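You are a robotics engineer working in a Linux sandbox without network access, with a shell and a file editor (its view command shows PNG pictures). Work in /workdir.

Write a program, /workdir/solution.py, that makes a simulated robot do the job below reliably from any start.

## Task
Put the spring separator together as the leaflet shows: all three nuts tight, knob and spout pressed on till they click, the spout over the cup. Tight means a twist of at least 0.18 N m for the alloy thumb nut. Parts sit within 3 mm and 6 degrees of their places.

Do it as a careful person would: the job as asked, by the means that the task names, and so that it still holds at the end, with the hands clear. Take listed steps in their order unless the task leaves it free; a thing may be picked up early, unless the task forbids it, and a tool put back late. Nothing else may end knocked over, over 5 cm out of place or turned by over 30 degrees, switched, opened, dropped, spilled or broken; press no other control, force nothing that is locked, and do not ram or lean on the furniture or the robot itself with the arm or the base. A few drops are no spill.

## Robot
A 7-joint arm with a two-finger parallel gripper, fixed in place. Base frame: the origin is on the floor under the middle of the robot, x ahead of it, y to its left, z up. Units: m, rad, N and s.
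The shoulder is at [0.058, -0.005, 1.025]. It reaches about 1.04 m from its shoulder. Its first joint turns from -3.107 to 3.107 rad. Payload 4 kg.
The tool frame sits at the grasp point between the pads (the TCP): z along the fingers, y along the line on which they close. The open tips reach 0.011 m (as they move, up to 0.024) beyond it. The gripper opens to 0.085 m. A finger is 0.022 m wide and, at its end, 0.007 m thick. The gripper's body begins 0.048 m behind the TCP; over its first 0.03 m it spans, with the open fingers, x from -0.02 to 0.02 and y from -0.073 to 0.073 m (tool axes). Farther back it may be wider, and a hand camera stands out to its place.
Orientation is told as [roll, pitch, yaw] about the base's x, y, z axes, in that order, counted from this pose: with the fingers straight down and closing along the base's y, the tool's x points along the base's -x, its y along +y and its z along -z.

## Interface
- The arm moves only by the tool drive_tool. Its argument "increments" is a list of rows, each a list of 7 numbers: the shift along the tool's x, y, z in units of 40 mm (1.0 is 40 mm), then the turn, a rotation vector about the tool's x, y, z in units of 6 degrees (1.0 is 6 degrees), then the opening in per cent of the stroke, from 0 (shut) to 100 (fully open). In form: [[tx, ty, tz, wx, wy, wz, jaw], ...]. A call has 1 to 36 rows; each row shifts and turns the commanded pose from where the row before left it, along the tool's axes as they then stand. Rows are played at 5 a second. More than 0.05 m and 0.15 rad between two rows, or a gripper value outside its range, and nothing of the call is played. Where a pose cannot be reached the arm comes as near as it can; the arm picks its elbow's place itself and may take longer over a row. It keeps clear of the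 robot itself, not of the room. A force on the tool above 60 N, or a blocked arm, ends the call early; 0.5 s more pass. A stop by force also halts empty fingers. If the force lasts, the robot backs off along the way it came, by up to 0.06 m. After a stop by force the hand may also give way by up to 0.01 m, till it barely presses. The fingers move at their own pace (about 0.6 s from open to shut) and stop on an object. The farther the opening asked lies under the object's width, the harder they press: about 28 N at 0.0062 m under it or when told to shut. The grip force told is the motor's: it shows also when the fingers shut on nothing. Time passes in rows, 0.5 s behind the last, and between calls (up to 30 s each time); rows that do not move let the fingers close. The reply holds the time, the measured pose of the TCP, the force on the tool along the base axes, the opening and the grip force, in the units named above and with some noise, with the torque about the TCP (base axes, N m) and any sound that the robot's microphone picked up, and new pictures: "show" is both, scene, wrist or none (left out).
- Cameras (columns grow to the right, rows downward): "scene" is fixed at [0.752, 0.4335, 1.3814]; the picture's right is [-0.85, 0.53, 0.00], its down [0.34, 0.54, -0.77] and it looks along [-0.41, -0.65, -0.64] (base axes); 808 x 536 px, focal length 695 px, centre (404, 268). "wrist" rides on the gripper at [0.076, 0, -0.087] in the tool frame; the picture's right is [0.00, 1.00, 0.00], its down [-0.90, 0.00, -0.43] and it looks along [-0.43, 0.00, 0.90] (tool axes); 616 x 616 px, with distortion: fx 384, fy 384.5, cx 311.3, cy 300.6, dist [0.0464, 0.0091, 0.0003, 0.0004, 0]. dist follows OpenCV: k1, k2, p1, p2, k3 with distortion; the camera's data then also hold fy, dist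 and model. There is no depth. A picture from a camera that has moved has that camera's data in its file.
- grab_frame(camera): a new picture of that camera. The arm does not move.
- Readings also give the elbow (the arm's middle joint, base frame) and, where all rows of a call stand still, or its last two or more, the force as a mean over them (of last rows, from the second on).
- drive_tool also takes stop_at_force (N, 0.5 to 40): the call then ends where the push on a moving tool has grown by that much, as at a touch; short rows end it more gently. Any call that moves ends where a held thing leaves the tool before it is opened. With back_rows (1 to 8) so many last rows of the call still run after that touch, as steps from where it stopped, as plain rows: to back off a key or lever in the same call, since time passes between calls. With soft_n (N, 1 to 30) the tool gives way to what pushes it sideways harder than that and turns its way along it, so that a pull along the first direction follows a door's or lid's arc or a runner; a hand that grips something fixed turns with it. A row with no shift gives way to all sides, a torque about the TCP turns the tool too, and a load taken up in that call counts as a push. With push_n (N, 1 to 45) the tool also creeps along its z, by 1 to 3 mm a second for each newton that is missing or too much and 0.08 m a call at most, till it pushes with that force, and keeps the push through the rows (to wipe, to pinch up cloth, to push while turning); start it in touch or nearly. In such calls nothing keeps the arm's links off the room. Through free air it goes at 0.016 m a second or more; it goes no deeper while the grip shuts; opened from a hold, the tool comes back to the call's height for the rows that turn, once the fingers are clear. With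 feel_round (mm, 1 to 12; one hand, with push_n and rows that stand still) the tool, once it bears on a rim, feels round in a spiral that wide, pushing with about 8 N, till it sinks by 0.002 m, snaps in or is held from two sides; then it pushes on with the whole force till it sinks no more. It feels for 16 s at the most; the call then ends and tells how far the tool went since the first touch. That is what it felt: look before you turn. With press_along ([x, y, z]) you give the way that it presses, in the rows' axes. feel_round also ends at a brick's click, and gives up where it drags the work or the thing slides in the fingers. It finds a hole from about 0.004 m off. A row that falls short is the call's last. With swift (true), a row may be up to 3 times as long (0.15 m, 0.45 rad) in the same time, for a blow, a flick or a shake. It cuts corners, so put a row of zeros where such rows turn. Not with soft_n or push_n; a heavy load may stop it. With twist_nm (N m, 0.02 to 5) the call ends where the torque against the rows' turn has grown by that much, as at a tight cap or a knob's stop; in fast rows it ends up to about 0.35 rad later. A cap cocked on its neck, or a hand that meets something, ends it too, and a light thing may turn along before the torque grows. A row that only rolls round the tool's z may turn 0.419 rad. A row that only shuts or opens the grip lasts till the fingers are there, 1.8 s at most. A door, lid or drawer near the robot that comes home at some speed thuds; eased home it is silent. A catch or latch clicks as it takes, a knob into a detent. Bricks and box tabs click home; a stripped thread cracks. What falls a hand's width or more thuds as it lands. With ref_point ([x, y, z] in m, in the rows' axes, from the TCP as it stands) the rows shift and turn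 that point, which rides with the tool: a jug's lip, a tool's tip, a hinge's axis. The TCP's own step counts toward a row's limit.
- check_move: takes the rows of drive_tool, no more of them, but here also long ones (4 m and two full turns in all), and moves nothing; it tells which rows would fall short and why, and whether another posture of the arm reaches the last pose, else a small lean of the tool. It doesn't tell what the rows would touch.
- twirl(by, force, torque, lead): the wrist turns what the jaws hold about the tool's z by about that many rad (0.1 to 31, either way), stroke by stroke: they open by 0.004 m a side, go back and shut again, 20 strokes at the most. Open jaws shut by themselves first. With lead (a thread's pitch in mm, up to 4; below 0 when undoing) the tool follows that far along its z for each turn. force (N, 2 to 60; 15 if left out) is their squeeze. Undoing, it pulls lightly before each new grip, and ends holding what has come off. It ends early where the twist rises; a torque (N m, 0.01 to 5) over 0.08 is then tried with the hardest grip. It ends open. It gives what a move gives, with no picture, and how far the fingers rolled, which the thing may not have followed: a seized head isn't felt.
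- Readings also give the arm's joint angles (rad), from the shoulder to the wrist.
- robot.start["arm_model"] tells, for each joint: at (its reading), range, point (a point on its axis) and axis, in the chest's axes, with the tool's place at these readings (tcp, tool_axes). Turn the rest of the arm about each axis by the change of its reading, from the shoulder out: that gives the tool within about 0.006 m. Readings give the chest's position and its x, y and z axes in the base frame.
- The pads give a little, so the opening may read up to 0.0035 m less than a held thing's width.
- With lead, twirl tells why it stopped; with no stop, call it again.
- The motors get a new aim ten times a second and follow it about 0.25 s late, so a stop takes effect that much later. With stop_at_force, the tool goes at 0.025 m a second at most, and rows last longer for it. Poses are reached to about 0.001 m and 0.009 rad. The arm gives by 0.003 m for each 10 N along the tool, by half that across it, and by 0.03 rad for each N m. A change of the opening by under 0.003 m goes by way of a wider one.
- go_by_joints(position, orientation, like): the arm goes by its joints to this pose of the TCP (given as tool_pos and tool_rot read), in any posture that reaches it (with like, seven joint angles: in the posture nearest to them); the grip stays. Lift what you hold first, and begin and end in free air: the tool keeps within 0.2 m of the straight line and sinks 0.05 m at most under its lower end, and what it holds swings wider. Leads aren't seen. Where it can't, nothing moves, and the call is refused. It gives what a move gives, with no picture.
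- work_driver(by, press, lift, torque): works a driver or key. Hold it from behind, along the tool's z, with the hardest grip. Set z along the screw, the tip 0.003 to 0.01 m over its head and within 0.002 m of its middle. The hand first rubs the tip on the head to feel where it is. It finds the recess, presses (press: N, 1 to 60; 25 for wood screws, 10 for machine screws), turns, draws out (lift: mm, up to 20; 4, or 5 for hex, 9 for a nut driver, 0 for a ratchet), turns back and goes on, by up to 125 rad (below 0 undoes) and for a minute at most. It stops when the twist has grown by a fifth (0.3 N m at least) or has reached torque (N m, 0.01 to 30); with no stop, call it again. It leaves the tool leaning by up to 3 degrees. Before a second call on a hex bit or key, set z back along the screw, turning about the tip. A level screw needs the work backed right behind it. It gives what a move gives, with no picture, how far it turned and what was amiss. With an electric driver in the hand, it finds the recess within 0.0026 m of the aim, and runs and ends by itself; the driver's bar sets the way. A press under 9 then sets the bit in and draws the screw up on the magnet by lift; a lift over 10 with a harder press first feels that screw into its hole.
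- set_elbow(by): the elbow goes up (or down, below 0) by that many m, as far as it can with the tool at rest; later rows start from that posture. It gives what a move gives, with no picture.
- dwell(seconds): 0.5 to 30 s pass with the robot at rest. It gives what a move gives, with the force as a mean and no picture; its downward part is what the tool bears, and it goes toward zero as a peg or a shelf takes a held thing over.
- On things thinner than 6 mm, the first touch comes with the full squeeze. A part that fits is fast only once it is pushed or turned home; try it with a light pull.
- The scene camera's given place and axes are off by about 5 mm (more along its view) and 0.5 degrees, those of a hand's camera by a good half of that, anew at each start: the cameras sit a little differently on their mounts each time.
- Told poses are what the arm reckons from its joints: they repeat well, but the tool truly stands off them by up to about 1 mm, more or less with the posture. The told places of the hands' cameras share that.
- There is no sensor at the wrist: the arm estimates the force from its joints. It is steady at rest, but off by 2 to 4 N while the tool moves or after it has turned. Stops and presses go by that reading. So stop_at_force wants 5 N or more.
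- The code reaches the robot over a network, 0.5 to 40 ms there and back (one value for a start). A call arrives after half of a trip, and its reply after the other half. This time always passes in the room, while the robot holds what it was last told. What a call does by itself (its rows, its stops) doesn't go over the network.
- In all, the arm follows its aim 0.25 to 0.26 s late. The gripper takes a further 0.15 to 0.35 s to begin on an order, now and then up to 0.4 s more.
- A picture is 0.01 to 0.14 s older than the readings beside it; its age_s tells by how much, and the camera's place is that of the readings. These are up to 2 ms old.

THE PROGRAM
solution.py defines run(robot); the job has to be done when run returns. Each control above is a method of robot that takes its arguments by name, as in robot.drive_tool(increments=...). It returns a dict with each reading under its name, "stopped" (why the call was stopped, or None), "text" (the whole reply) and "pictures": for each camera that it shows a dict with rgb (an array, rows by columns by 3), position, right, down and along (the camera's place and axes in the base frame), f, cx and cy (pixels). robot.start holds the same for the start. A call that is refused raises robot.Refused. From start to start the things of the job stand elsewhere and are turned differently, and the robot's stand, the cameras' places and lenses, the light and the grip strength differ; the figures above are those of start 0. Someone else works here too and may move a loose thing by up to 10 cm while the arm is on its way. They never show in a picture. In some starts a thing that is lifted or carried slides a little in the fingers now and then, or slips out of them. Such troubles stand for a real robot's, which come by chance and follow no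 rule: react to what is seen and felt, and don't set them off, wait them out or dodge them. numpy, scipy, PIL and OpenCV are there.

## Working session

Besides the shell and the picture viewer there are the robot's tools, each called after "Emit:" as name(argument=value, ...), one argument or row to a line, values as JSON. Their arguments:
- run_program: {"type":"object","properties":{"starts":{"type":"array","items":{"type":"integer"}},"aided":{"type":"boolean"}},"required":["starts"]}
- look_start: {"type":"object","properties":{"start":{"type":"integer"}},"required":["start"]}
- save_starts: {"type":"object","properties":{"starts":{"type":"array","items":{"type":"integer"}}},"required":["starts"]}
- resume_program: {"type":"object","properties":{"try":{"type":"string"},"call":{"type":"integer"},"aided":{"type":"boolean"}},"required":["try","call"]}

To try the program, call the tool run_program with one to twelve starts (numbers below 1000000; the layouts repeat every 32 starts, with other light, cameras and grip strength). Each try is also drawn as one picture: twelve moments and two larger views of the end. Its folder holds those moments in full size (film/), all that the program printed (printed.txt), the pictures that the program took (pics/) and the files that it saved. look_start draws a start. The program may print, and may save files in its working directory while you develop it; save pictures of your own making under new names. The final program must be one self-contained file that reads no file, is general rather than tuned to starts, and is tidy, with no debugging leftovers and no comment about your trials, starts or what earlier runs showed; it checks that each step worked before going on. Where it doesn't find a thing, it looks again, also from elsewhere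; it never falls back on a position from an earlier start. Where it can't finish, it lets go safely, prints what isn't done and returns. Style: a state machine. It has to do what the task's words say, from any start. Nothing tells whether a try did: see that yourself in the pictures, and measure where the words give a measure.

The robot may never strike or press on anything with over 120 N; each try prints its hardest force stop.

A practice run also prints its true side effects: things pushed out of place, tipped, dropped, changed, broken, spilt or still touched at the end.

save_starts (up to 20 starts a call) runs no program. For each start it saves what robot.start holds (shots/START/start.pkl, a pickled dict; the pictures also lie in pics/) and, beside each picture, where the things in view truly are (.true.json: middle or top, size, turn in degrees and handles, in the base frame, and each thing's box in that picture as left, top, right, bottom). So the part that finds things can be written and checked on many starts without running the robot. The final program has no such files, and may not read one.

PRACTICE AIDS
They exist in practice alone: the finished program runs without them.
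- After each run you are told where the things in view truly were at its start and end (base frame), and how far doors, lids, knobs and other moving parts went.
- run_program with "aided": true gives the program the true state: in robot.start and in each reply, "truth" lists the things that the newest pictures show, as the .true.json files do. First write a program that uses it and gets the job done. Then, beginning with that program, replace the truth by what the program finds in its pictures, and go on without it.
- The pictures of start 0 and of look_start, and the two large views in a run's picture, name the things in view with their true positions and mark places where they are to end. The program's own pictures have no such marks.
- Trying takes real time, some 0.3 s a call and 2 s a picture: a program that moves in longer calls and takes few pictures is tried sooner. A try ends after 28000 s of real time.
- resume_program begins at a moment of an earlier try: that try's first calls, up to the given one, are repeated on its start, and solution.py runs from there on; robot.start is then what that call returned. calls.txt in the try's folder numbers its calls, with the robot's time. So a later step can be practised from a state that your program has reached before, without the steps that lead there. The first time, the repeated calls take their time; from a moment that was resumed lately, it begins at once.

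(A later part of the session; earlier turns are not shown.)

```bash
cd /workdir && cat src/10_geometry.py src/20_shapes.py
```

```text
"""Puts the spring separator together in the order of its leaflet.

The file holds, in this order: frames, the shapes of the kit, vision, the arm, and the job,
which is a state machine. Lengths are in m, angles in rad, poses are 4 x 4 matrices.
"""
import re
from contextlib import suppress
from copy import copy
from dataclasses import dataclass, replace
from enum import Enum, auto
from functools import lru_cache
from itertools import compress, product

import cv2
import numpy as np
from numpy.linalg import inv, norm
from scipy.optimize import least_squares
from scipy.spatial import ConvexHull
from scipy.spatial.transform import Rotation

MM = 0.001
TABLE = 0.73
UP = np.array([0.0, 0.0, 1.0])


# ---------------------------------------------------------------------------- frames

def frame(place=(0, 0, 0), turn=(0, 0, 0)):
    """The pose with this place and this rotation vector."""
    pose = np.eye(4)
    pose[:3, :3] = cv2.Rodrigues(np.array(turn, float))[0]
    pose[:3, 3] = place
    return pose


def flat(x=0.0, y=0.0, z=0.0, yaw=0.0):
    return frame((x, y, z), (0, 0, yaw))


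def raised(pose, height, up=UP):
    return frame(height * up) @ pose


def turned(pose, turn, about=None):
    """The pose turned by a rotation vector in the room's axes, about a point or its origin."""
    about = pose[:3, 3] if about is None else about
    return frame(about, turn) @ frame(-about) @ pose


def apply(pose, points):
    return np.asarray(points, float) @ pose[:3, :3].T + pose[:3, 3]


def turn_of(pose):
    return Rotation.from_matrix(pose[:3, :3]).as_rotvec()


def yaw_of(pose):
    return np.arctan2(pose[1, 0], pose[0, 0])


def gap(a, b):
    """The level distance between two poses."""
    return norm(a[:2, 3] - b[:2, 3])


def tilt_of(pose):
    return np.arccos(np.clip(pose[2, 2], -1, 1))


def steps_between(a, b, most_turn):
    """Poses from a to b, the last of them b, that are at most this turn apart."""
    shift, turn = (b - a)[:3, 3], turn_of(b @ inv(a))
    count = int(norm(turn) / most_turn) + 1
    return [frame(part * shift) @ turned(a, part * turn) for part in np.arange(1, count + 1) / count]


def wrap(angle, period=2 * np.pi):
    return (angle + period / 2) % period - period / 2


def unit(vectors):
    return vectors / np.maximum(norm(vectors, axis=-1, keepdims=True), 1e-12)


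def swing(a, b):
    """The shortest rotation vector that takes direction a to direction b."""
    axis = np.cross(a, b)
    return unit(axis) * np.arctan2(norm(axis), np.dot(a, b))


def corners(xs, ys, zs):
    return np.array([[x, y, z] for x in xs for y in ys for z in zs], float)


# ---------------------------------------------------------------------------- the robot's build

SHOULDER = np.array([0.06, 0.0, 1.025])
UPPER_ARM, FOREARM, WRIST_TO_TCP = 0.421, 0.314, 0.3095
WRIST_REACH = (0.255, 0.727)
WRIST_BEND = 1.98
STROKE = 0.085
GIVE = 0.0003
AMPLE = 0.01
FINGERS_DOWN = frame(turn=(np.pi, 0, 0))
CAMERA_MOUNT = frame((0.0763, 0, -0.0867), (0, -0.4445, 0)) @ flat(yaw=np.pi / 2)


def hand_pose(place, heading):
    """Fingers straight down, with the camera standing out towards the heading."""
    return flat(*place, heading) @ FINGERS_DOWN


def bearing(place):
    return np.arctan2(place[1] - SHOULDER[1], place[0] - SHOULDER[0])


def lean_axis(place):
    """The axis about which the fingers turn to point away from the robot."""
    return np.array([np.sin(bearing(place)), -np.cos(bearing(place)), 0.0])


def lean_and_twist(pose):
    """The hand's lean (a rotation vector) and its heading, counted from the arm's own."""
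    lean = swing(-UP, pose[:3, 2])
    return lean, wrap(yaw_of(turned(pose, -lean)) - bearing(pose[:3, 3]))


def in_reach(pose, slack=0.0):
    span = norm(pose[:3, 3] - WRIST_TO_TCP * pose[:3, 2] - SHOULDER)
    return (WRIST_REACH[0] - slack <= span <= WRIST_REACH[1] + slack
            and wrist_bend(pose) <= WRIST_BEND + 10 * slack)


def wrist_bend(pose):
    """The angle between the forearm and the hand, with the elbow up."""
    wrist = pose[:3, 3] - WRIST_TO_TCP * pose[:3, 2] - SHOULDER
    along = np.clip((FOREARM ** 2 + wrist @ wrist - UPPER_ARM ** 2) / (2 * FOREARM * norm(wrist)), -1, 1)
    under = unit(np.cross(wrist, np.cross(wrist, UP)))
    return norm(swing(along * unit(wrist) + np.sqrt(1 - along ** 2) * under, pose[:3, 2]))


def leaned_into_reach(pose, slack=0.0):
    """The pose with the least lean added that lets the arm reach it."""
    for size in np.arange(0, 1.2, 0.01):
        for angle in (size, -size):
            leaned = turned(pose, angle * lean_axis(pose[:3, 3]))
            if in_reach(leaned, slack):
                return leaned
    return pose


def tip_depth(width):
    """How far the finger tips stand beyond the TCP at this opening."""
    return np.sqrt(0.0575 ** 2 - (width / 2 - 0.0057) ** 2) - 0.033


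def finger_blocks(width):
    """The fingers as convex blocks in the tool frame: pad, back, outer and inner link."""
    y, z = width / 2 / MM, tip_depth(width) / MM
    outlines = (
        (11, [(y, z), (y + 8, z), (y + 8, z - 38), (y, z - 38)]),
        (8, [(y + 8, z - 4), (y + 14, z - 10), (y + 18, z - 34), (y + 8, z - 38)]),
        (11, [(y + 17, z - 34), (y + 31, z - 47), (70, -66), (70, -90), (y + 8, z - 55)]),
        (20, [(y + 1, z - 39), (y + 13, z - 39), (22, -82), (6, -76)]))
    return [np.array([[x, side * a, b] for x in (-half, half) for a, b in outline]) * MM
            for half, outline in outlines for side in (1, -1)]


HAND_BLOCKS = [corners(*spans) * MM for spans in (
    ((-30, 30), (-36, 36), (-85, -63)),
    ((-42, 42), (-42, 42), (-200, -85)),
    ((-42, 42), (-42, 42), (-330, -200)),
    ((-68, -40), (-26, 26), (-140, -85)),
    ((40, 104), (-23, 23), (-122, -76)),
    ((40, 75), (-47, 47), (-185, -140)))]

ROBOT_COLUMN = corners((-0.05, 0.06, 0.12), (-0.06, 0, 0.06), np.arange(TABLE, 1.1, 0.02))


@lru_cache
def hand_faces(width):
    return [np.unique(ConvexHull(block).equations.round(9), axis=0)
            for block in finger_blocks(width) + HAND_BLOCKS]


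def hang(tool, width):
    """How far the hand's lowest point lies under the TCP."""
    return -(np.vstack(finger_blocks(width) + HAND_BLOCKS) @ tool[2, :3]).min()


def way_out(tool):
    """The way that the open hand leaves a part: straight up, unless a pad lies under the part."""
    return -tool[:3, 2] if abs(tool[2, 1]) > 0.15 else UP


def clearance(tool, width, obstacles):
    """About how far the hand stays from these points as it comes down to this pose."""
    lowest, middle = tool[2, 3] - hang(tool, width), apply(tool, (0, 0, -0.12))
    if lowest < TABLE + MM:
        return -np.inf
    near = obstacles[(obstacles[:, 2] > lowest) & (norm(obstacles[:, :2] - middle[:2], axis=1) < 0.2)]
    local = apply(inv(tool), np.vstack([near, near - 0.02 * UP]))
    local = local[norm(local[:, :2], axis=1) < np.minimum(0.08 - local[:, 2], 0.125)]
    return min((faces[:, :3] @ local.T + faces[:, 3:]).max(axis=0).min(initial=AMPLE)
               for faces in hand_faces(width))


def merit(tool, width, obstacles, least=0.002):
    """How good a pose is for the hand to work at; None where it cannot, or has too little room."""
    if tool[2, 2] > 0.1 or not (in_reach(tool) and in_reach(raised(tool, 0.04, way_out(tool)))):
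        return None
    lean, twist = lean_and_twist(tool)
    if abs(twist) > 2.8:
        return None
    room = clearance(tool, width, obstacles)
    return room - 0.0005 * twist ** 2 - 0.1 * max(norm(lean) - 0.7, 0) ** 2 if room > least else None


def watching(spot, heading, height=0.44, lean=0.3):
    """The hand pose at which the camera looks down on a spot, with the fingers beside it."""
    pose = turned(hand_pose(spot, heading), lean * lean_axis(spot))
    camera = pose @ CAMERA_MOUNT
    sight = camera[:3, :3] @ (0, -0.25, 1.0)
    return frame(spot + sight * height / sight[2] - camera[:3, 3]) @ pose


# ---------------------------------------------------------------------------- the shapes of the kit
# Shapes are written in mm in each thing's own frame, whose origin lies under it on the table.
# A curve is an array of rows (point, tangent).

def ring(radius, z, x=0.0, y=0.0, count=40):
    """A level circle; one of negative radius runs clockwise, as round a hole."""
    angle = np.arange(count) * 2 * np.pi / count
    out = np.c_[np.cos(angle), np.sin(angle), 0 * angle]
    return np.c_[(abs(radius) * out + (x, y, z)) * MM, np.sign(radius) * np.cross(UP, out)]


def line(start, end, count=16):
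    points = np.linspace(start, end, count + 2)[1:-1] * MM
    return np.c_[points, np.tile(unit(points[-1] - points[0]), (count, 1))]


def rectangle(x0, x1, half, z, count=16):
    """A level rectangle; one with x0 over x1 runs clockwise."""
    ends = [(x0, -half, z), (x1, -half, z), (x1, half, z), (x0, half, z)]
    return np.vstack([line(ends[i - 1], ends[i], count) for i in range(4)])


def bend(x, z, radius, first):
    """An upright quarter circle that begins at the angle `first`."""
    angle = first + np.linspace(0, np.pi / 2, 8)
    cos, sin = np.cos(angle), np.sin(angle)
    return np.c_[np.c_[x + radius * cos, 0 * cos, z + radius * sin] * MM, -sin, 0 * cos, cos]


COOL, WARM, LIGHT, DARK, BLUE = (1, 0), (-1, 0), (0, 0.5), (0, -0.5), (1, -0.35)
ALL, FAR, NEAR = 0, -1, 1


def edge(curve, tone, side=ALL, bulge=0.0):
    """A curve that shows as an edge, with the tone on its left and seen on this side of the thing.
    With a bulge it is the middle of a tube of that radius, and the edge is the tube's flank."""
    return np.c_[curve, np.tile((*tone, side, bulge * MM), (len(curve), 1))]


def tube(curve, tone, radius):
    return np.vstack([edge(curve * (1, 1, 1, way, way, way), tone, ALL, radius) for way in (1, -1)])


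def slab(x0, x1, half, z, step=7):
    """Points all over a level rectangle."""
    return corners(np.linspace(x0, x1, int((x1 - x0) / step) + 2),
                   np.linspace(-half, half, int(2 * half / step) + 2), [z]) * MM


def column(radius, z0, z1, x=0.0, y=0.0):
    """Points all round an upright cylinder."""
    return np.vstack([ring(radius, z, x, y, count=int(radius) + 8)[:, :3]
                      for z in np.linspace(z0, z1, int((z1 - z0) / 15) + 2)])


@dataclass(eq=False)
class Thing:
    """What a thing looks like and what room it takes.

    colour: bounds on log(red / green), log(blue / green) and log(green), less the table's.
    skin and around: level curves that lie on that colour, and round the thing.
    period: the turn after which it is the same again, 0 for a round thing.
    """
    name: str
    colour: tuple
    skin: np.ndarray
    around: np.ndarray
    edges: list
    body: list
    period: float = 0.0

    def outline(self, eye):
        """The edges as seen from an eye in the thing's frame: rows (point, tangent, tone)."""
        rows = np.vstack(self.edges)
        sight = eye - rows[:, :3]
        facing = np.sign(np.sum(np.cross(rows[:, 3:6], UP) * sight, axis=1))
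        rows[:, :3] += rows[:, 9:] * unit(np.cross(rows[:, 3:6], sight))
        return rows[rows[:, 8] * facing >= 0, :8]

    @property
    def radius(self):
        return norm(np.vstack(self.body)[:, :2], axis=1).max()

    def yaws(self, step):
        return np.arange(0, max(self.period, step) - 1e-6, step)

    def points(self, pose):
        return apply(pose, np.vstack(self.body))


class SteppedBase(Thing):
    def outline(self, eye):
        """Leaves out what the block hides of the plate."""
        rows = super().outline(eye)
        sight = eye - rows[:, :3]
        behind = rows[:, 0] + sight[:, 0] * (0.063 - rows[:, 2]) / sight[:, 2] > -0.058
        return rows[(rows[:, 2] > 0.05) | ~behind]


TABLE_COLOUR = ((-0.04, 0.06), (-0.1, 0.045), (-1.2, 0.7))

BASE = SteppedBase(
    "base", ((-0.9, -0.15), (0.15, 0.8), (-2, 0.4)), rectangle(-120, 48, 66, 35),
    rectangle(-155, 80, 100, 35),
    [edge(rectangle(-54.7, 54.7, 74.7, 60.1, 20)[20:], BLUE, FAR),
     edge(np.delete(rectangle(-129.9, -58, 74.8, 10.85, 20), range(40, 60), axis=0), BLUE, FAR),
     edge(ring(42.6, 66, count=60), BLUE), edge(ring(-46.35, 67.8, count=60), BLUE),
     edge(ring(23, 19.1, -95), BLUE), edge(ring(-26.35, 19, -95), BLUE)],
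    [slab(-55, 55, 75, 62), slab(-55, 55, 75, 35), slab(-130, -55, 75, 12), column(46, 69, 69),
     column(26, 20, 20, -95), column(4, 62, 103), column(3, 62, 146, 0, 60),
     column(3, 62, 146, 0, -60)], 2 * np.pi)

LEAFLET = Thing(
    "leaflet", ((-0.5, 0), (0.05, 0.6), (-1.5, 0.9)), rectangle(4, 16, 204, 0, 30),
    rectangle(-7, 25, 222, 0, 30), [],
    [apply(frame(turn=(0, -1.12, 0)), slab(0, 297, 215, 0, 10)), slab(0, 190, 215, 4, 15)],
    2 * np.pi)

COLLAR = Thing(
    "collar", ((-0.12, 0.32), (-1.25, -0.24), (-1.2, 0.9)), ring(9.5, 9), ring(22, 9),
    [edge(ring(11.9, 10), WARM, FAR), edge(ring(11.7, 0), WARM, NEAR),
     edge(ring(-6.1, 9.6, count=24), WARM, FAR)], [column(12, 0, 10)])

ROTOR = Thing(
    "rotor", ((0.3, 0.85), (-1.2, -0.08), (-1.2, 0.5)), ring(29, 4), ring(44, 4),
    [edge(ring(35, 3), WARM, FAR), edge(ring(35, 0), WARM, NEAR),
     edge(rectangle(-11.4, 11.4, 11.4, 20, 10), LIGHT), edge(rectangle(4.7, -4.7, 4.7, 20, 5), LIGHT)],
    [np.vstack([column(35, 0, 10), column(22, 10, 10)]), slab(-11.5, 11.5, 11.5, 20)], np.pi / 2)

NUT = Thing(
    "nut", ((-0.22, -0.01), (0.06, 0.36), (-0.6, 0.9)), ring(8.5, 15), ring(23, 15),
    [edge(ring(12.85, 15), COOL), edge(ring(-3.6, 14.8, count=20), LIGHT)], [column(13, 0, 15)])

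DRUM = Thing(
    "drum", ((-0.22, -0.035), (0.03, 0.24), (-0.6, 0.45)), ring(40.5, 40), ring(70, 40),
    [edge(ring(42, 65, count=60), COOL, FAR), edge(ring(-39, 65, count=60), COOL, FAR),
     edge(ring(42, 0), COOL, NEAR), edge(ring(-39, 0), COOL, NEAR)], [column(42, 0, 65)])

COVER = Thing(
    "cover", ((-0.14, -0.01), (0.05, 0.28), (-0.25, 0.9)), rectangle(-40, 40, 68, 6),
    rectangle(-53, 53, 81, 6),
    [edge(rectangle(-45, 45, 73, 6), LIGHT), edge(ring(-3.4, 6, 0, 60, 16), LIGHT),
     edge(ring(-3.4, 6, 0, -60, 16), LIGHT), edge(ring(-7.25, 6, -23, 0, 24), LIGHT),
     edge(ring(-10.45, 23.3, 16, 0, 24), LIGHT)], [slab(-45, 45, 73, 6), column(16, 6, 24, 16)],
    2 * np.pi)

CUP = Thing(
    "cup", ((0.55, 2.5), (-0.2, 0.45), (-3, 0.2)), ring(20, 58), ring(50, 58),
    [edge(ring(26, 61.5, count=60), WARM, FAR), edge(ring(-24.5, 62, count=60), LIGHT, FAR)],
    [np.vstack([column(26, 40, 62), column(22, 0, 25)])])

KNOB = Thing(
    "knob", ((-0.2, 0.05), (0.02, 0.36), (-2.5, -0.35)), ring(7, 17), ring(23, 17),
    [edge(ring(10.5, 17.3, count=60), DARK, FAR), edge(ring(10.8, 0.3), DARK, NEAR)],
    [column(11, 0, 18)])

SPOUT_LINE = np.vstack([bend(-17, 34, 17, 0), line((-17, 0, 51), (-55, 0, 51), 12),
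                        bend(-55, 34, 17, np.pi / 2)])
SPOUT = Thing(
    "spout", ((-0.22, -0.01), (0.08, 0.36), (-1.4, 0.2)), rectangle(-70, -2, 4, 50),
    rectangle(-95, 25, 20, 50), [tube(SPOUT_LINE, COOL, 9), edge(ring(10.5, 20, count=24), COOL, NEAR)],
    [column(10, 6, 48), column(9, 22, 48, -72), np.vstack([slab(-66, -6, 8, z) for z in (43, 58)])],
    2 * np.pi)

FUNNEL = Thing(
    "funnel", ((0.02, 0.4), (-2.6, -0.6), (-1.6, 0.6)), ring(22, 55), ring(40, 55),
    [edge(ring(28, 56, count=60), WARM, FAR), edge(ring(-25.3, 56, count=60), LIGHT, FAR)],
    [np.vstack([column(28, 50, 56), column(18, 38, 38), column(10, 6, 25)])])

HOLDER_BODY = slab(-87, 97, 26, 18)


class Fallen:
    """A thing as it looks from any side, for when it has been dropped.

    turns, leans: the rotation vectors, in degrees, of the ways in which it can lie on a level,
    and lean on something.
    section: for a round thing, the corners (radius, z) of a cut through its wall.
    lies, rests: the poses in which it may be found, and in which it may be put down.
    """

    def __init__(self, thing, turns=(), leans=(), section=(), edges=()):
        self.thing, self.section = replace(thing, edges=thing.edges + list(edges)), section
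        self.period = thing.period
        self.body = np.vstack([ring(radius, z, count=12)[:, :3] for radius, z in section] or thing.body)
        sides = [SIDE, (0, -90, 0)] if section else []
        self.lies, self.rests = ([self.resting(frame(turn=np.radians(turn))) for turn in ((0, 0, 0), *turns, *more)]
                                 for more in (leans, sides))

    def points(self, pose):
        return apply(pose, self.body)

    def middle(self, pose):
        return self.points(pose).mean(axis=0)

    def resting(self, pose):
        """The pose, shifted so that the thing lies on the level 0 with its middle over the origin."""
        return flat(*-self.middle(pose)[:2], -self.points(pose)[:, 2].min()) @ pose

    def outline(self, eye):
        """Its rims and flanks, less what it hides itself."""
        if not self.section:
            return self.thing.outline(eye)
        curves, spacing = [], max(self.section)[0] / 7
        for (r0, z0), (r1, z1) in zip(self.section, np.roll(self.section, 1, axis=0)):
            curves.append(ring(r0, z0, count=int(2 * np.pi * r0 / spacing)))
            flank = (r0 * MM + (r1 - r0) / (z1 - z0 or 1e-9) * (eye[2] - z0 * MM)) / norm(eye[:2])
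            for side in (1, -1) if abs(flank) < 1 else ():
                angle = np.arctan2(eye[1], eye[0]) + side * np.arccos(flank)
                ends = [(r * np.cos(angle), r * np.sin(angle), z) for r, z in ((r0, z0), (r1, z1))]
                curves.append(line(*ends, count=int(abs(z1 - z0) / spacing) + 1))
        rows = np.vstack(curves)
        rays = rows[:, None, :3] / MM + unit(eye - rows[:, None, :3]) * np.arange(1, 16 * spacing)[:, None]
        wall = cv2.fillPoly(np.zeros((330, 150), np.uint8), [np.int32(np.multiply(self.section, 5))], 1)
        cells = 5 * np.dstack([np.hypot(rays[..., 0], rays[..., 1]), rays[..., 2]])
        hidden = sample(cv2.erode(wall, None), cells).any(axis=1)
        return edge(rows[~hidden], LIGHT)[:, :8]


SIDE, TOP = (0, 90, 0), (0, 180, 0)
TIPPED = [(25, 0, 0), (-25, 0, 0), (0, 25, 0), (0, -25, 0)]
FALLEN = {
    COLLAR: Fallen(COLLAR, [SIDE], [(0, 40, 0)], [(6.1, 0), (11.9, 0), (11.9, 10), (6.1, 10)]),
    NUT: Fallen(NUT, [SIDE, TOP], [(0, 45, 0), (0, 135, 0)],
                [(3.5, 0), (7.5, 0), (7.5, 5), (12.85, 5), (12.85, 15), (3.5, 15)]),
    CUP: Fallen(CUP, [SIDE, TOP], [(0, 25, 0), (0, 60, 0), (0, 115, 0)],
                [(0, 0), (20.6, 0), (26, 62), (24.5, 62), (19.3, 2), (0, 2)]),
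    KNOB: Fallen(KNOB, [SIDE, TOP], [(0, 45, 0), (0, 135, 0)],
                 [(3.5, 12), (3.5, 0), (11, 0), (10.3, 17.7), (0, 18), (0, 12)]),
    FUNNEL: Fallen(FUNNEL, [(0, 65, 0), TOP], [(0, 30, 0), (0, 100, 0), (0, 150, 0)],
                   [(7, 6), (10, 6), (10, 22), (13.5, 22), (28, 46), (28, 56), (25.3, 56), (25.3, 46), (7, 22)]),
    SPOUT: Fallen(SPOUT, [(92, 0, 0), (-92, 0, 0)], [(roll, 0, 0) for roll in (55, -55, 130, -130)],
                  edges=[tube(line((0, 0, 7.2), (0, 0, 18), 6), COOL, 7),
                         tube(line((-72, 0, 19.2), (-72, 0, 34), 6), COOL, 9),
                         edge(ring(7, 7.2, count=16), COOL, NEAR),
                         edge(ring(9, 19.2, -72, count=16), COOL, NEAR)]),
    ROTOR: Fallen(ROTOR, leans=[(25, 0, 0), (18, 18, 0)]),
    DRUM: Fallen(DRUM, leans=[(20, 0, 0)]),
    COVER: Fallen(COVER, leans=TIPPED)}
```

```bash
cd /workdir && cat src/30_vision.py; cat dev/log.py; cat dev/tr.sh
```

```text
# ---------------------------------------------------------------------------- vision

def sample(image, pixels):
    """The image's values at these pixels, zero outside it."""
    spots = np.clip(pixels, -9, 9999).astype(np.float32).reshape(len(pixels), -1, 2)
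    return cv2.remap(image, spots, None, cv2.INTER_LINEAR).reshape(pixels.shape[:-1] + image.shape[2:])


class View:
    """One picture with its camera.

    clear: 1 where nothing known stands in the way.
    colours: as in Thing.colour. tones: coolness and lightness, which are 0 and 1 on the table.
    """

    def __init__(self, picture, camera, table_tint=None):
        self.camera = camera
        self.lens = np.array([[picture["f"], 0, picture["cx"]],
                              [0, picture.get("fy", picture["f"]), picture["cy"]], [0, 0, 1.0]])
        self.distortion = np.array(picture.get("dist", np.zeros(5)), float)
        self.rgb = np.asarray(picture["rgb"], np.float32)
        self.clear = np.zeros(self.rgb.shape[:2], np.float32)
        self.clear[3:-3, 3:-3] = 1
        red, green, blue = np.moveaxis(np.log(cv2.blur(self.rgb, (3, 3)) + 8), 2, 0)
        colours = np.dstack([red - green, blue - green, green])
        some = colours[::4, ::4].reshape(-1, 3)
        if table_tint is not None:
            apart = norm(some[:, :2] - table_tint, axis=1)
            some = some[apart <= max(0.06, np.percentile(apart, 3))]
        self.table = np.median(some, axis=0)
        self.colours = colours - self.table
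        even = (self.rgb + 8) / np.exp(self.table[2] + np.insert(self.table[:2], 1, 0))
        self.tones = np.dstack([even[..., 2] - even[..., 0], even.mean(axis=2)])

    @property
    def eye(self):
        return self.camera[:3, 3]

    def project(self, points):
        local = (np.asarray(points) - self.eye) @ self.camera[:3, :3]
        depth = np.maximum(local[..., 2], 0.01)
        x, y = np.clip(local[..., 0] / depth, -4, 4), np.clip(local[..., 1] / depth, -4, 4)
        k1, k2, p1, p2, k3 = self.distortion
        r2 = x * x + y * y
        gain = 1 + r2 * (k1 + r2 * (k2 + r2 * k3))
        bent = np.stack([x * gain + 2 * p1 * x * y + p2 * (r2 + 2 * x * x),
                         y * gain + 2 * p2 * x * y + p1 * (r2 + 2 * y * y)], axis=-1)
        return bent * np.diag(self.lens)[:2] + self.lens[:2, 2]

    def on_level(self, pixel, z):
        """Where the ray of a pixel meets the level z."""
        x, y = cv2.undistortPoints(np.array([[pixel]], float), self.lens, self.distortion)[0, 0]
        ray = self.camera[:3, :3] @ (x, y, 1.0)
        return self.eye + ray * (z - self.eye[2]) / min(ray[2], -0.05)

    def without(self, blocks, pose):
        """The view with what these convex blocks cover left out."""
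        view = copy(self)
        view.clear = self.clear.copy()
        for block in blocks:
            hull = cv2.convexHull(self.project(apply(pose, block)).round().astype(np.int32))
            cv2.fillConvexPoly(view.clear, hull, 0)
            cv2.polylines(view.clear, [hull], True, 0, 5)
        return view

    def shows(self, colour):
        low, high = np.array(colour, float).T
        return cv2.inRange(self.colours, low, high) * self.clear / 255

    def outline(self, thing, pose):
        return thing.outline(apply(inv(pose), self.eye))

    def trace(self, outline, pose):
        """The pixels of an outline, and there the directions along it and to its right."""
        pixels = self.project(apply(pose, outline[:, :3]))
        along = unit(self.project(apply(pose, outline[:, :3] + 1e-4 * outline[:, 3:6])) - pixels)
        return pixels, along, np.c_[-along[:, 1], along[:, 0]]


def contrast(fall, tone, any_tone):
    """How far the tones fall across an edge, in the way of its own tone or in any."""
    return np.hypot(fall[..., 0], fall[..., 1] / 2) if any_tone else np.sum(fall * tone, axis=-1)


class Match:
    """For each point of a thing's outline, the sharpest edge of its tone within reach (pixels)."""

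    def __init__(self, view, thing, pose, reach, any_tone=False):
        outline = view.outline(thing, pose)
        pixels, along, across = view.trace(outline, pose)
        shifts = np.arange(-reach - 1, reach + 1.01, 0.25)
        spots = (pixels[:, None, None] + shifts[:, None, None] * across[:, None, None]
                 + np.arange(-1.5, 2)[:, None] * along[:, None, None])
        profile = sample(view.tones, spots).mean(axis=2)
        fall = contrast(profile[:, :-8] - profile[:, 8:], outline[:, None, 6:], any_tone)
        peak = fall.argmax(axis=1)
        inner = np.clip(peak, 1, fall.shape[1] - 2)
        before, top, after = (fall[np.arange(len(peak)), inner + k] for k in (-1, 0, 1))
        fraction = 0.5 * (before - after) / np.minimum(before - 2 * top + after, -1e-6)
        shift = shifts[inner + 4] + 0.25 * np.clip(fraction, -1, 1)
        visible = sample(view.clear, pixels) > 0.99
        found = visible & (peak == inner) & (top > 0.025)
        self.view, self.visible = view, visible.sum()
        self.points, self.across = outline[found, :3], across[found]
        self.pixels = (pixels + shift[:, None] * across)[found]

    def misfit(self, pose):
        return np.sum((self.view.project(apply(pose, self.points)) - self.pixels) * self.across, axis=1)


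def misfits(matches, pose):
    return np.concatenate([match.misfit(pose) for match in matches])


def share(matches, pose):
    """The share of the visible outline that lies on its edges."""
    return np.sum(np.abs(misfits(matches, pose)) < 1.2) / max(sum(match.visible for match in matches), 30)


def solve(residuals, spreads):
    """The change that makes the residuals small; each number is expected within its spread."""
    return least_squares(lambda change: np.r_[residuals(change), 0.3 * change / spreads],
                         np.zeros(len(spreads)), x_scale=MM, loss="soft_l1", f_scale=0.3, max_nfev=25).x


STANDING = np.array([0.01, 0.01, 0, 0, 0, 0.1])
TUMBLED = np.array([0.01, 0.01, 0.01, 0.05, 0.05, 0.05])
IN_FINGERS = np.array([0, 0.0005, 0.003, 0, 0.05, 0])


def fit(views, thing, pose, freedom=STANDING, axes=None, reaches=(3, 2), any_tone=False):
    """Fits a thing to its edges. Gives its pose and the share of its outline that agrees.

    freedom: how far it may shift along, and turn about, its own axes or those of the pose `axes`.
    """
    def moved(change):
        full = np.zeros(6)
        full[freedom > 0] = change
        pivot = pose if axes is None else axes
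        return pivot @ frame(full[:3], full[3:]) @ inv(pivot) @ pose

    if axes is None and not thing.period:
        freedom = freedom * (1, 1, 1, 1, 1, 0)
    for reach in reaches:
        matches = [Match(view, thing, pose, reach, any_tone) for view in views]
        pose = moved(solve(lambda change: misfits(matches, moved(change)), freedom[freedom > 0]))
    return pose, share(matches, pose)


def snap(view, thing, poses, spread, any_tone=False):
    """Of these poses, each shifted by up to `spread` on its level, the one best on its edges,
    with its score."""
    middle = thing.points(poses[0]).mean(axis=0)
    reach = int(spread * view.lens[0, 0] / norm(middle - view.eye)) + 1
    steps = np.linspace(-reach, reach, min(2 * reach + 1, 25))
    shifts = corners(steps, steps, [0])[:, :2]
    tones, best = cv2.blur(view.tones, (2, 2)), []
    for pose in poses:
        outline = view.outline(thing, pose)
        pixels, _, across = view.trace(outline, pose)
        spots = pixels + shifts[:, None] + 0.5
        fall = sample(tones, spots - 1.3 * across) - sample(tones, spots + 1.3 * across)
        sharpness = np.tanh(contrast(fall, outline[:, 6:], any_tone) / 0.1)
        scores = np.mean(sharpness * sample(view.clear, spots), axis=1)
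        best.append((scores.max(), pose, shifts[scores.argmax()]))
    score, pose, shift = max(best, key=lambda entry: entry[0])
    return frame(view.on_level(view.project(middle) + shift, middle[2]) - middle) @ pose, score


def level_grid(middle, half_side, step, z):
    ticks = np.arange(-half_side, half_side, step)
    return np.dstack([*np.meshgrid(middle[0] + ticks, middle[1] + ticks), np.full((len(ticks),) * 2, z)])


def seen_from_above(views, thing, grid):
    """The shares of the views that show the thing's colour at each grid point, and the table's."""
    layers = sum(sample(np.dstack([view.shows(thing.colour), view.shows(TABLE_COLOUR), view.clear]),
                        view.project(grid)) for view in views)
    return (layers[..., k] / np.maximum(layers[..., 2], 1) for k in (0, 1))


def patches(views, thing, middle, span, yaws, count):
    """Poses within `span` of the middle where the thing's colour lies amid the table's."""
    step, half_side = 0.003, span + norm(thing.around[:, :2], axis=1).max()
    grid = level_grid(middle, half_side, step, TABLE + thing.skin[0, 2])
    own, table = seen_from_above(views, thing, grid)

    def mean_on(layer, curve, yaw):
        cells = np.round(apply(flat(yaw=yaw), curve[:, :3])[:, :2] / step).astype(int)
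        half = np.abs(cells).max()
        kernel = np.zeros((2 * half + 1,) * 2, np.float32)
        np.add.at(kernel, (cells[:, 1] + half, cells[:, 0] + half), 1 / len(cells))
        return cv2.filter2D(layer, -1, kernel, borderType=cv2.BORDER_CONSTANT)

    scores = np.array([mean_on(own, thing.skin, yaw) ** 2 * mean_on(1 + table - own, thing.around, yaw)
                       for yaw in yaws])
    best = scores.max(axis=0) * (norm(grid[..., :2] - middle[:2], axis=2) < span)
    poses = []
    while len(poses) < count and best.max() > 0.35:
        row, col = np.unravel_index(best.argmax(), best.shape)
        poses.append(flat(*grid[row, col, :2], TABLE, yaws[scores[:, row, col].argmax()]))
        cv2.circle(best, (int(col), int(row)), 7, 0, -1)
    return poses


def find(view, thing, middle, span):
    """Where the thing may stand on the table: (pose, share of its outline seen), the best first."""
    near = np.arange(-3, 4) * np.pi / 60
    choices = [near, near + np.pi] if thing.period > np.pi else [thing.yaws(np.pi / 60)]
    sightings = []
    for patch in patches([view], thing, middle, span, thing.yaws(np.pi / 18), 6):
        pivot = apply(patch, thing.skin[:, :3].mean(axis=0))
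        for turns in choices:
            rough, _ = snap(view, thing, [turned(patch, yaw * UP, pivot) for yaw in turns], 0.012)
            pose, quality = fit([view], thing, rough)
            in_view = sample(view.clear, view.project(thing.points(pose))).mean()
            sightings.append((pose, quality * min(1, in_view / 0.7)))
    return sorted(sightings, key=lambda sighting: -sighting[1])


def find_fallen(views, fallen, supports):
    """How a dropped thing may lie on one of these points: (pose, share of its outline seen),
    first the pose that explains the most."""
    def both_ways(pose):
        starts = pose, turned(pose, np.pi * UP, fallen.middle(pose))
        return [fit(views, fallen, start, TUMBLED, reaches=(8, 5, 3, 2), any_tone=True)
                for start in starts[:2 if fallen.period or abs(pose[2, 2]) < 0.9 else 1]]

    def unexplained(sighting):
        return (0.5 - sighting[1]) * sum(len(view.outline(fallen, sighting[0])) for view in views) ** 0.5

    sightings, tinted = [], [view.shows(fallen.thing.colour) for view in views]
    for lie in fallen.lies:
        yaws = fallen.thing.yaws(np.pi / 18) if abs(lie[2, 2]) > 0.99 else np.arange(18) * np.pi / 9
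        turns = [flat(yaw=yaw) @ lie for yaw in yaws]
        inner = np.array([fallen.points(turn) * (0.7, 0.7, 1) for turn in turns]) + supports[:, None, None]
        rough = []
        for view, tint in zip(views, tinted):
            shares = sample(tint, view.project(inner)).mean(axis=2)
            for spot, likely in zip(supports, shares > 0.05 + 0.6 * shares.max()):
                poses = [frame(spot) @ turn for turn in compress(turns, likely)]
                rough += [snap(view, fallen, poses, 0.009, any_tone=True)] if poses else []
        for pose, _ in sorted(rough, key=lambda entry: -entry[1])[:8]:
            sightings += both_ways(pose)
    for pose, _ in sorted(sightings, key=unexplained)[:1]:
        for shift in (-0.008, -0.004, 0.004, 0.008):
            sightings += both_ways(pose @ flat(z=shift))
    return sorted(sightings, key=unexplained)


def levelled(views, fallen, pose, quality):
    """The pose set quite upright, if the views agree with that about as well."""
    upright = turned(pose, swing(pose[:3, 2], UP), fallen.middle(pose))
    upright, agreed = fit(views, fallen, upright, STANDING + (0, 0, 0.003, 0, 0, 0), any_tone=True)
    return upright if tilt_of(pose) < 0.15 and agreed > quality - 0.06 else pose


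def is_bare(view, spot, radius):
    """Whether the view shows nothing but the table round a spot."""
    disc = np.vstack([ring(part * radius / MM, 0)[:, :3] for part in (0.3, 0.65, 1)]) + spot
    return sample(view.shows(TABLE_COLOUR), view.project(disc)).mean() > 0.95


def blue_spots(view):
    """Where the large blue patches of a view lie over the table, the largest first."""
    mask = (view.colours[..., 1] - view.colours[..., 0] > 0.34) * view.clear
    mask = cv2.morphologyEx(mask.astype(np.uint8), cv2.MORPH_CLOSE, np.ones((7, 7), np.uint8))
    _, _, stats, middles = cv2.connectedComponentsWithStats(mask)
    areas = stats[:, cv2.CC_STAT_AREA]
    spots = [view.on_level(middles[label], TABLE + 0.04)
             for label in 1 + np.argsort(-areas[1:]) if areas[label] > 1000]
    return [spot for spot in spots if 0.25 < norm(spot[:2]) < 1.0]


def calibrate(views, tools, base, mount):
    """Fits the base's pose and the wrist camera's mount to views taken from these tool poses."""
    def place_cameras(change):
        for view, tool in zip(views, tools):
            view.camera = tool @ mount @ frame(change[:3], change[3:])

    def residuals(change):
        place_cameras(change[3:])
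        return misfits(matches, base @ flat(change[0], change[1], 0, change[2]))

    for reach in (12, 8, 5, 3, 2):
        matches = [Match(view, BASE, base, reach) for view in views]
        best = solve(residuals, np.full(9, 0.01))
        base, mount = base @ flat(best[0], best[1], 0, best[2]), mount @ frame(best[3:6], best[6:])
        place_cameras(np.zeros(6))
    return base, mount, share(matches, base)


# ---- development only
import pickle as _pk, time as _tm, sys as _sys, builtins as _bi
np.set_printoptions(precision=2, suppress=True, linewidth=200)
_LOG = []; _N = [0]; _F = [None]; _TAG = ['']
def _w(*a):
    if _F[0] is None: _F[0] = open('trace.txt', 'w')
    _bi.print(*a, file=_F[0], flush=True)
def print(*a):
    _w('PRINT', *a)
    if not str(a[0]).startswith('done') and 'CHANCE' not in globals(): _bi.print(*a)
_SKIP=('time_s','tool_pos','tool_rot','force','moment','gripper_width','finger_force','joint angles','elbow','chest position','chest axes','text','pictures','truth','stopped',"joints allow a turn about the tool's z of",'mean force','taken')
def _near(l, only_held=0):
    j = _JOB[0]
    if not j or not j.todo or not l.get('truth') or (only_held and j.held is None and _TAG[0] not in ('tighten', 'run_down', 'press')): return ''
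    pose = frame(l['tool_pos'], Rotation.from_euler('xyz', l['tool_rot']).as_rotvec()) @ hand_pose((0, 0, 0), np.pi)
    ts = [t for t in l['truth'] if j.step.thing.name == t['name'].split()[-1]]
    if not ts: return ''
    t = min(ts, key=lambda t: norm(np.array(t['centre']) - pose[:3, 3]))
    return f"<{(apply(inv(pose), t['centre']) * 1000).round(1)} tilt {t['tilt']}>"
class _Robot:
    def __init__(s, r):
        s.r = r; s.start = r.start; s.Refused = r.Refused; s.t0 = _tm.time(); s.truth = r.start.get('truth')
    def __getattr__(s, name):
        def call(**k):
            _N[0] += 1
            if _N[0] > 1100 or _tm.time() - s.t0 > (2400 if NO_TWIRL else 4500): raise SystemError('watchdog')
            opts = {a: (len(b) if a == 'increments' else b) for a, b in k.items() if a not in ('like', 'position', 'orientation', 'press_along')}
            try: l = getattr(s.r, name)(**k)
            except s.r.Refused as e:
                _w(_N[0], name, opts, 'REFUSED', e); _N[0] -= 1; raise
            s.truth = l.get('truth'); s.last = l
            if 'tool_pos' in l:
                _w(_N[0], name[:5], *[f'{a[:4]}={b}' for a, b in opts.items()], 't', l['time_s'], l['tool_pos'], l['tool_rot'], 'F', l['force'], 'w', l['gripper_width'], round(l['finger_force']), 'q', [round(q, 1) for q in l['joint angles'][0::2]], _near(l, 1), (l['stopped'] or '').replace('the force on the tool changed by as much as was asked', 'TOUCH').split('; the commanded')[0][:200],
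                      {a: b for a, b in l.items() if a not in _SKIP and not a.startswith('stopped')} or '')
            return l
        return call
_look = Arm.look
def _look2(self):
    v = _look(self); pic = {k: b for k, b in self.robot.last['pictures']['wrist'].items() if k != 'rgb'}; j = _JOB[0]
    _LOG.append(dict(n=_N[0], pic=pic, tool=self.pose, width=self.width, mount=self.mount, tint=self.table_tint, truth=self.robot.truth, tag=_TAG[0], held=j.held, base=j.base, part=j.part, seat=j.seat, step=len(j.mounted)))
    _pk.dump(_LOG, open('views.pkl', 'wb'))
    near = []
    for t in self.robot.truth or []:
        if j.todo and j.step.thing.name == t['name'].split()[-1] and norm(np.array(t['centre'][:2]) - self.pose[:2, 3]) < 0.055:
            near.append(f"{t['centre']} yaw {t['yaw']} tilt {t['tilt']} z {t['foot_top_z']} in tool {(apply(inv(self.pose), t['centre']) * 1000).round(1)}")
    _w(_N[0], 'LOOK', len(_LOG) - 1, 'real', round(_tm.time() - self.robot.t0), *near); return v
Arm.look = _look2
_fit = fit
def fit(view, thing, pose, *a, **k):
    p, q = _fit(view, thing, pose, *a, **k); who = _sys._getframe(1).f_code.co_name
    if who not in ('find', 'both_ways', 'levelled') and len(a) < 3 or (len(a) > 2 and a[2] == (2, 2)):
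        R = _JOB[0].arm.pose[:3, :3]; _w('   FIT', who, getattr(thing, 'name', ''), 'q %.2f' % q, 'd(tool)', (p[:3, 3] - pose[:3, 3]) @ R * 1000, 'deg', np.degrees(turn_of(p @ inv(pose)) @ R))
    return p, q
_JOB = [None]
_ff = find_fallen
def find_fallen(views, fallen, supports):
    t0 = _tm.time(); res = _ff(views, fallen, supports); out = []; seen = []
    for p, q in res:
        if not any(norm(fallen.middle(p) - fallen.middle(o)) < 0.005 and p[:3, 2] @ o[:3, 2] > 0.8 for o in seen):
            seen.append(p); out.append(f"{(fallen.middle(p) * 1000).round().astype(int)} t{np.degrees(tilt_of(p)):.0f} q{q:.2f}")
    _w('   FALLEN %.0fs' % (_tm.time() - t0), ' | '.join(out[:3])); return res
def _wrap(name):
    f = getattr(Job, name)
    def g(self):
        held = self.held; _TAG[0] = name; _w('==', name, self.todo[0].label if self.todo else '', 'call', _N[0]); r = f(self)
        if name == 'insert': _w('   OVER SEAT %.1f' % (((self.arm.pose @ held)[2, 3] - self.seat[2, 3]) * 1000), self.arm.clicked)
        if name == 'survey': _w('   BASE', self.base[:2, 3] * 1000, 'deg %.2f' % np.degrees(yaw_of(self.base)), 'leaflet', self.leaflet is not None and (apply(self.leaflet, (0.095, 0, 0))[:2] * 1000, round(np.degrees(yaw_of(self.leaflet)) - 90)), [(t.name, (p[:2, 3] * 1000).round().tolist()) for t, p in self.loose])
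        return r
    setattr(Job, name, g)
def _screw(self):
    self.fastened = True; self.seat = raised(self.seat, 0.006); return State.RELEASE
if NO_TWIRL: Job.tighten = Job.run_down = _screw
_fp = Job.follow_part
def _fp2(self, view):
    h = self.held; _fp(self, view)
    if h is not self.held: _w('   SLID', (self.held[:3, 3] - h[:3, 3]) * 1000, np.degrees(turn_of(self.held @ inv(h))))
Job.follow_part = _fp2
for _s in State:
    if _s is not State.DONE: _wrap(_s.name.lower())
def run(robot):
    _JOB[0] = Job(_Robot(robot)); _JOB[0].run()
#!/bin/bash
# tr.sh RUN START FROM TO [width]
awk -v a=$3 -v b=$4 '/^[0-9]/{n=$1} n>=a && n<=b' /workdir/runs/$1_start$2/trace.txt | grep -v "FIT both_ways\|FIT levelled" | sed -E 's/ t [0-9.]+ / /; s/drive incr=/d/; s/ real [0-9]+//' | cut -c1-${5:-190}
```

```bash
cd /workdir && dev/tr.sh 021 28 735 782 230
```

```text
735 LOOK 200 [0.716, -0.153, 0.749] yaw 48.0 tilt 55 z [0.721, 0.777] in tool [  1.9   3.4 145.1]
736 d16 [0.7148, -0.1483, 0.8944] [0.003, 0.0, -1.464] F [1.1, -2.0, -0.5] w 0.0853 0 q [-0.5, -1.0, 0.9, 1.6]   
737 LOOK 201 [0.716, -0.153, 0.749] yaw 48.0 tilt 55 z [0.721, 0.777] in tool [ -4.8   0.3 145.4]
   FALLEN 23s [ 721 -155  750] t52 q0.73 | [ 714 -150  753] t65 q0.60 | [ 718 -155  762] t109 q0.49
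738 d3 [0.7148, -0.1481, 0.9581] [-0.001, 0.002, -1.466] F [0.7, -1.3, -0.5] w 0.0293 0 q [-0.4, -1.0, 0.9, 1.7]   
739 d23 [0.7238, -0.1392, 0.9585] [0.134, 0.272, 2.363] F [1.6, -0.9, -0.9] w 0.0293 0 q [-0.3, -0.7, 0.8, -1.0]   
740 d5 [0.7244, -0.14, 0.8474] [0.134, 0.272, 2.363] F [0.9, 0.4, 1.5] w 0.0293 0 q [-0.3, -0.6, 0.9, -1.1]   
== grasp spout in the cover call 740
741 d2 [0.7245, -0.1399, 0.8476] [0.134, 0.272, 2.363] F [0.9, 0.0, 1.2] w 0.0293 0 q [-0.3, -0.6, 0.9, -1.1]   
742 d3 [0.7249, -0.1396, 0.8177] [0.134, 0.272, 2.363] F [1.4, 1.8, 0.0] w 0.0293 0 q [-0.3, -0.6, 0.9, -1.1]   
743 d9 stop=6 [0.7249, -0.1393, 0.7779] [0.134, 0.272, 2.365] F [-0.4, -1.5, 0.8] w 0.0293 0 q [-0.3, -0.6, 0.9, -1.2]   
744 d1 [0.7249, -0.1404, 0.7789] [0.134, 0.272, 2.356] F [0.8, -0.3, 1.3] w 0.0293 0 q [-0.3, -0.6, 0.9, -1.2]   
745 d2 [0.7249, -0.1404, 0.7789] [0.134, 0.272, 2.356] F [0.6, -1.0, 1.8] w 0.0181 42 q [-0.3, -0.6, 0.9, -1.2]   
746 d5 [0.7246, -0.1405, 0.8088] [0.134, 0.272, 2.356] F [-0.1, -0.2, -0.7] w 0.0181 42 q [-0.3, -0.6, 0.9, -1.2] <[-6.  11.6 31.1] tilt 55>  
== carry spout in the cover call 746
747 d7 [0.7236, -0.1405, 1.0025] [0.134, 0.272, 2.356] F [1.1, -1.1, -1.2] w 0.0181 42 q [-0.3, -0.7, 0.8, -0.9] <[-6.2 11.5 31.7] tilt 55>  
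748 d15 [0.5702, 0.1269, 1.0003] [-0.814, 0.245, 2.887] F [1.2, -2.9, -2.1] w 0.0181 41 q [-1.0, -1.4, 0.4, -0.5] <[-5.3 11.4 31.5] tilt 3>  
749 d3 [0.5697, 0.126, 0.9367] [-0.81, 0.244, 2.887] F [-0.7, -1.6, -1.7] w 0.0181 42 q [-0.9, -1.3, 0.5, -0.5] <[-5.9 11.6 31.6] tilt 3>  
750 LOOK 202 [0.575, 0.14, 0.906] yaw 89.0 tilt 3 z [0.877, 0.936] in tool [-5.9 11.6 31.6]
   FIT follow_part spout q 0.77 d(tool) [-0.63 -0.07  0.03] deg [-0.   -0.74 -0.  ]
751 d3 [0.57, 0.1258, 0.9304] [-0.811, 0.244, 2.887] F [0.3, -2.7, 0.0] w 0.0181 42 q [-0.9, -1.3, 0.5, -0.5] <[-5.2 11.3 31.7] tilt 3>  
== insert spout in the cover call 751
752 d2 stop=6 [0.5694, 0.1259, 0.9246] [-0.811, 0.244, 2.887] F [0.0, 0.9, -1.7] w 0.0181 42 q [-0.9, -1.3, 0.5, -0.5] <[-5.6 11.5 31.7] tilt 3>  
753 d1 [0.5707, 0.1259, 0.9245] [-0.811, 0.244, 2.887] F [0.4, -0.1, -0.6] w 0.0181 42 q [-0.9, -1.3, 0.5, -0.5] <[-5.8 11.4 31.5] tilt 3>  
754 d1 [0.5694, 0.1249, 0.9247] [-0.811, 0.244, 2.887] F [0.4, -0.3, -0.1] w 0.0181 42 q [-0.9, -1.3, 0.5, -0.5] <[-5.6 11.6 31.7] tilt 3>  
755 d1 [0.5706, 0.1257, 0.9244] [-0.812, 0.244, 2.896] F [0.6, -0.3, -0.7] w 0.0181 42 q [-0.9, -1.3, 0.5, -0.5] <[-5.6 11.3 31.6] tilt 3>  
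756 d1 [0.5692, 0.1257, 0.9244] [-0.81, 0.244, 2.887] F [-0.3, -1.0, -1.1] w 0.0181 42 q [-0.9, -1.3, 0.5, -0.5] <[-5.4 11.2 31.8] tilt 3>  
757 d1 [0.5705, 0.1259, 0.9243] [-0.811, 0.244, 2.887] F [0.2, -1.9, -1.8] w 0.0181 42 q [-0.9, -1.3, 0.5, -0.5] <[-5.6 11.3 31.4] tilt 3>  
758 d1 [0.5706, 0.1248, 0.9253] [-0.812, 0.244, 2.895] F [1.1, -1.5, -1.3] w 0.0181 42 q [-0.9, -1.3, 0.5, -0.5] <[-5.6 11.3 31.5] tilt 3>  
759 d1 [0.57, 0.1254, 0.925] [-0.811, 0.244, 2.887] F [-0.4, 0.1, -1.5] w 0.0181 42 q [-0.9, -1.3, 0.5, -0.5] <[-5.2 12.1 31.8] tilt 3>  
760 d8 stop=6 [0.5696, 0.1254, 0.9094] [-0.813, 0.246, 2.887] F [0.1, 0.3, 2.5] w 0.0181 42 q [-0.9, -1.2, 0.5, -0.5] <[-5.7 11.8 31.1] tilt 3>  
   OVER SEAT -1.0 False
== press spout in the cover call 760
761 d6 push=8 [0.57, 0.1255, 0.9089] [-0.819, 0.249, 2.885] F [-1.0, 0.7, 8.2] w 0.0181 42 q [-0.9, -1.2, 0.5, -0.5] <[-5.3 10.9 31.5] tilt 3>  
762 d2 [0.5703, 0.1256, 0.9097] [-0.813, 0.243, 2.889] F [1.6, 1.7, 3.8] w 0.0181 41 q [-0.9, -1.2, 0.5, -0.5] <[-5.5 11.4 32. ] tilt 3>  
763 d2 [0.5693, 0.1255, 0.9097] [-0.813, 0.243, 2.889] F [1.2, 0.7, 2.1] w 0.0181 42 q [-0.9, -1.2, 0.5, -0.5] <[-5.3 12.1 31.4] tilt 3>  
764 d6 push=14 [0.5689, 0.1263, 0.9072] [-0.824, 0.255, 2.89] F [-2.1, 0.0, 13.4] w 0.0181 42 q [-0.9, -1.2, 0.5, -0.5] <[-5.2 11.9 31.1] tilt 5>  
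765 d2 [0.5693, 0.1262, 0.9077] [-0.818, 0.246, 2.894] F [0.4, 1.6, 6.3] w 0.0181 42 q [-0.9, -1.2, 0.5, -0.5] <[-4.2 11.3 31.2] tilt 5>  
766 d2 [0.5693, 0.1258, 0.9082] [-0.815, 0.243, 2.894] F [-0.5, 1.2, 3.0] w 0.0181 42 q [-0.9, -1.2, 0.5, -0.5] <[-4.3 11.3 31.8] tilt 5>  
767 d6 push=20 [0.5694, 0.1293, 0.9036] [-0.831, 0.265, 2.901] F [-1.8, 2.9, 16.9] w 0.0181 42 q [-0.9, -1.2, 0.5, -0.4] <[-3.5 12.4 30.5] tilt 11>  
768 d2 [0.5703, 0.1287, 0.9039] [-0.825, 0.255, 2.899] F [0.3, 2.9, 9.8] w 0.0181 41 q [-0.9, -1.2, 0.5, -0.4] <[-3.2 12.7 30.5] tilt 11>  
769 d2 [0.5704, 0.1279, 0.9043] [-0.822, 0.25, 2.896] F [1.6, 3.7, 6.1] w 0.0181 42 q [-0.9, -1.2, 0.5, -0.4] <[-3.  12.4 30. ] tilt 11>  
770 d2 [0.5702, 0.1267, 0.9051] [-0.817, 0.244, 2.893] F [1.9, 2.2, 4.3] w 0.0181 42 q [-0.9, -1.2, 0.5, -0.5] <[-3.8 12.6 30.5] tilt 11>  
771 d2 [0.5701, 0.126, 0.9054] [-0.813, 0.241, 2.893] F [1.3, 1.9, 2.7] w 0.0181 42 q [-0.9, -1.2, 0.5, -0.5] <[-3.6 12.9 30.6] tilt 11>  
== release spout in the cover call 771
772 d2 [0.5699, 0.1258, 0.9044] [-0.814, 0.241, 2.885] F [0.3, 0.4, 0.4] w 0.0295 0 q [-0.9, -1.2, 0.5, -0.5]   
773 d5 [0.5595, 0.1061, 0.9246] [-0.814, 0.241, 2.885] F [0.8, -0.1, -1.5] w 0.0295 0 q [-1.0, -1.3, 0.5, -0.4]   
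== inspect spout in the cover call 773
774 d3 [0.5454, 0.078, 0.9571] [-0.808, 0.236, 2.883] F [1.1, 0.9, -1.4] w 0.0295 0 q [-1.1, -1.4, 0.4, -0.4]   
775 LOOK 203
   FIT is_seen_at spout q 0.12 d(tool) [ 0.19 -0.28  0.36] deg [-0.24  0.72  0.69]
776 d2 [0.5454, 0.0786, 0.9644] [-0.808, 0.236, 2.883] F [-0.1, -0.3, -1.6] w 0.0295 0 q [-1.1, -1.4, 0.4, -0.4]   
777 d15 [0.5704, 0.1249, 1.0304] [-0.004, -0.006, -2.413] F [0.1, 0.3, 1.2] w 0.0295 0 q [-0.3, -1.2, 0.7, -0.0]   
778 LOOK 204 [0.56, 0.17, 0.809] yaw -139.0 tilt 84 z [0.787, 0.832] in tool [ 23.6 -39.7 221.4]
   FIT is_seen_at spout q 0.25 d(tool) [ 1.99  1.96 -0.02] deg [0.02 0.01 2.54]
PRINT inspect: the spout is not on its seat
== recover spout in the cover call 778
779 d2 [0.5703, 0.1248, 1.0305] [-0.004, -0.006, -2.413] F [0.1, 0.5, 1.5] w 0.0295 0 q [-0.3, -1.2, 0.7, -0.0]   
780 d5 [0.5703, 0.1247, 1.0607] [-0.004, -0.004, -2.413] F [0.5, 1.3, -0.1] w 0.0295 0 q [-0.3, -1.2, 0.7, 0.0]   
== survey spout in the cover call 780
781 d15 [0.4022, 0.2295, 1.0686] [-0.169, 0.239, 3.115] F [1.7, 0.0, -0.5] w 0.0848 0 q [-0.6, -1.4, 0.3, -0.9]   
782 LOOK 205
```

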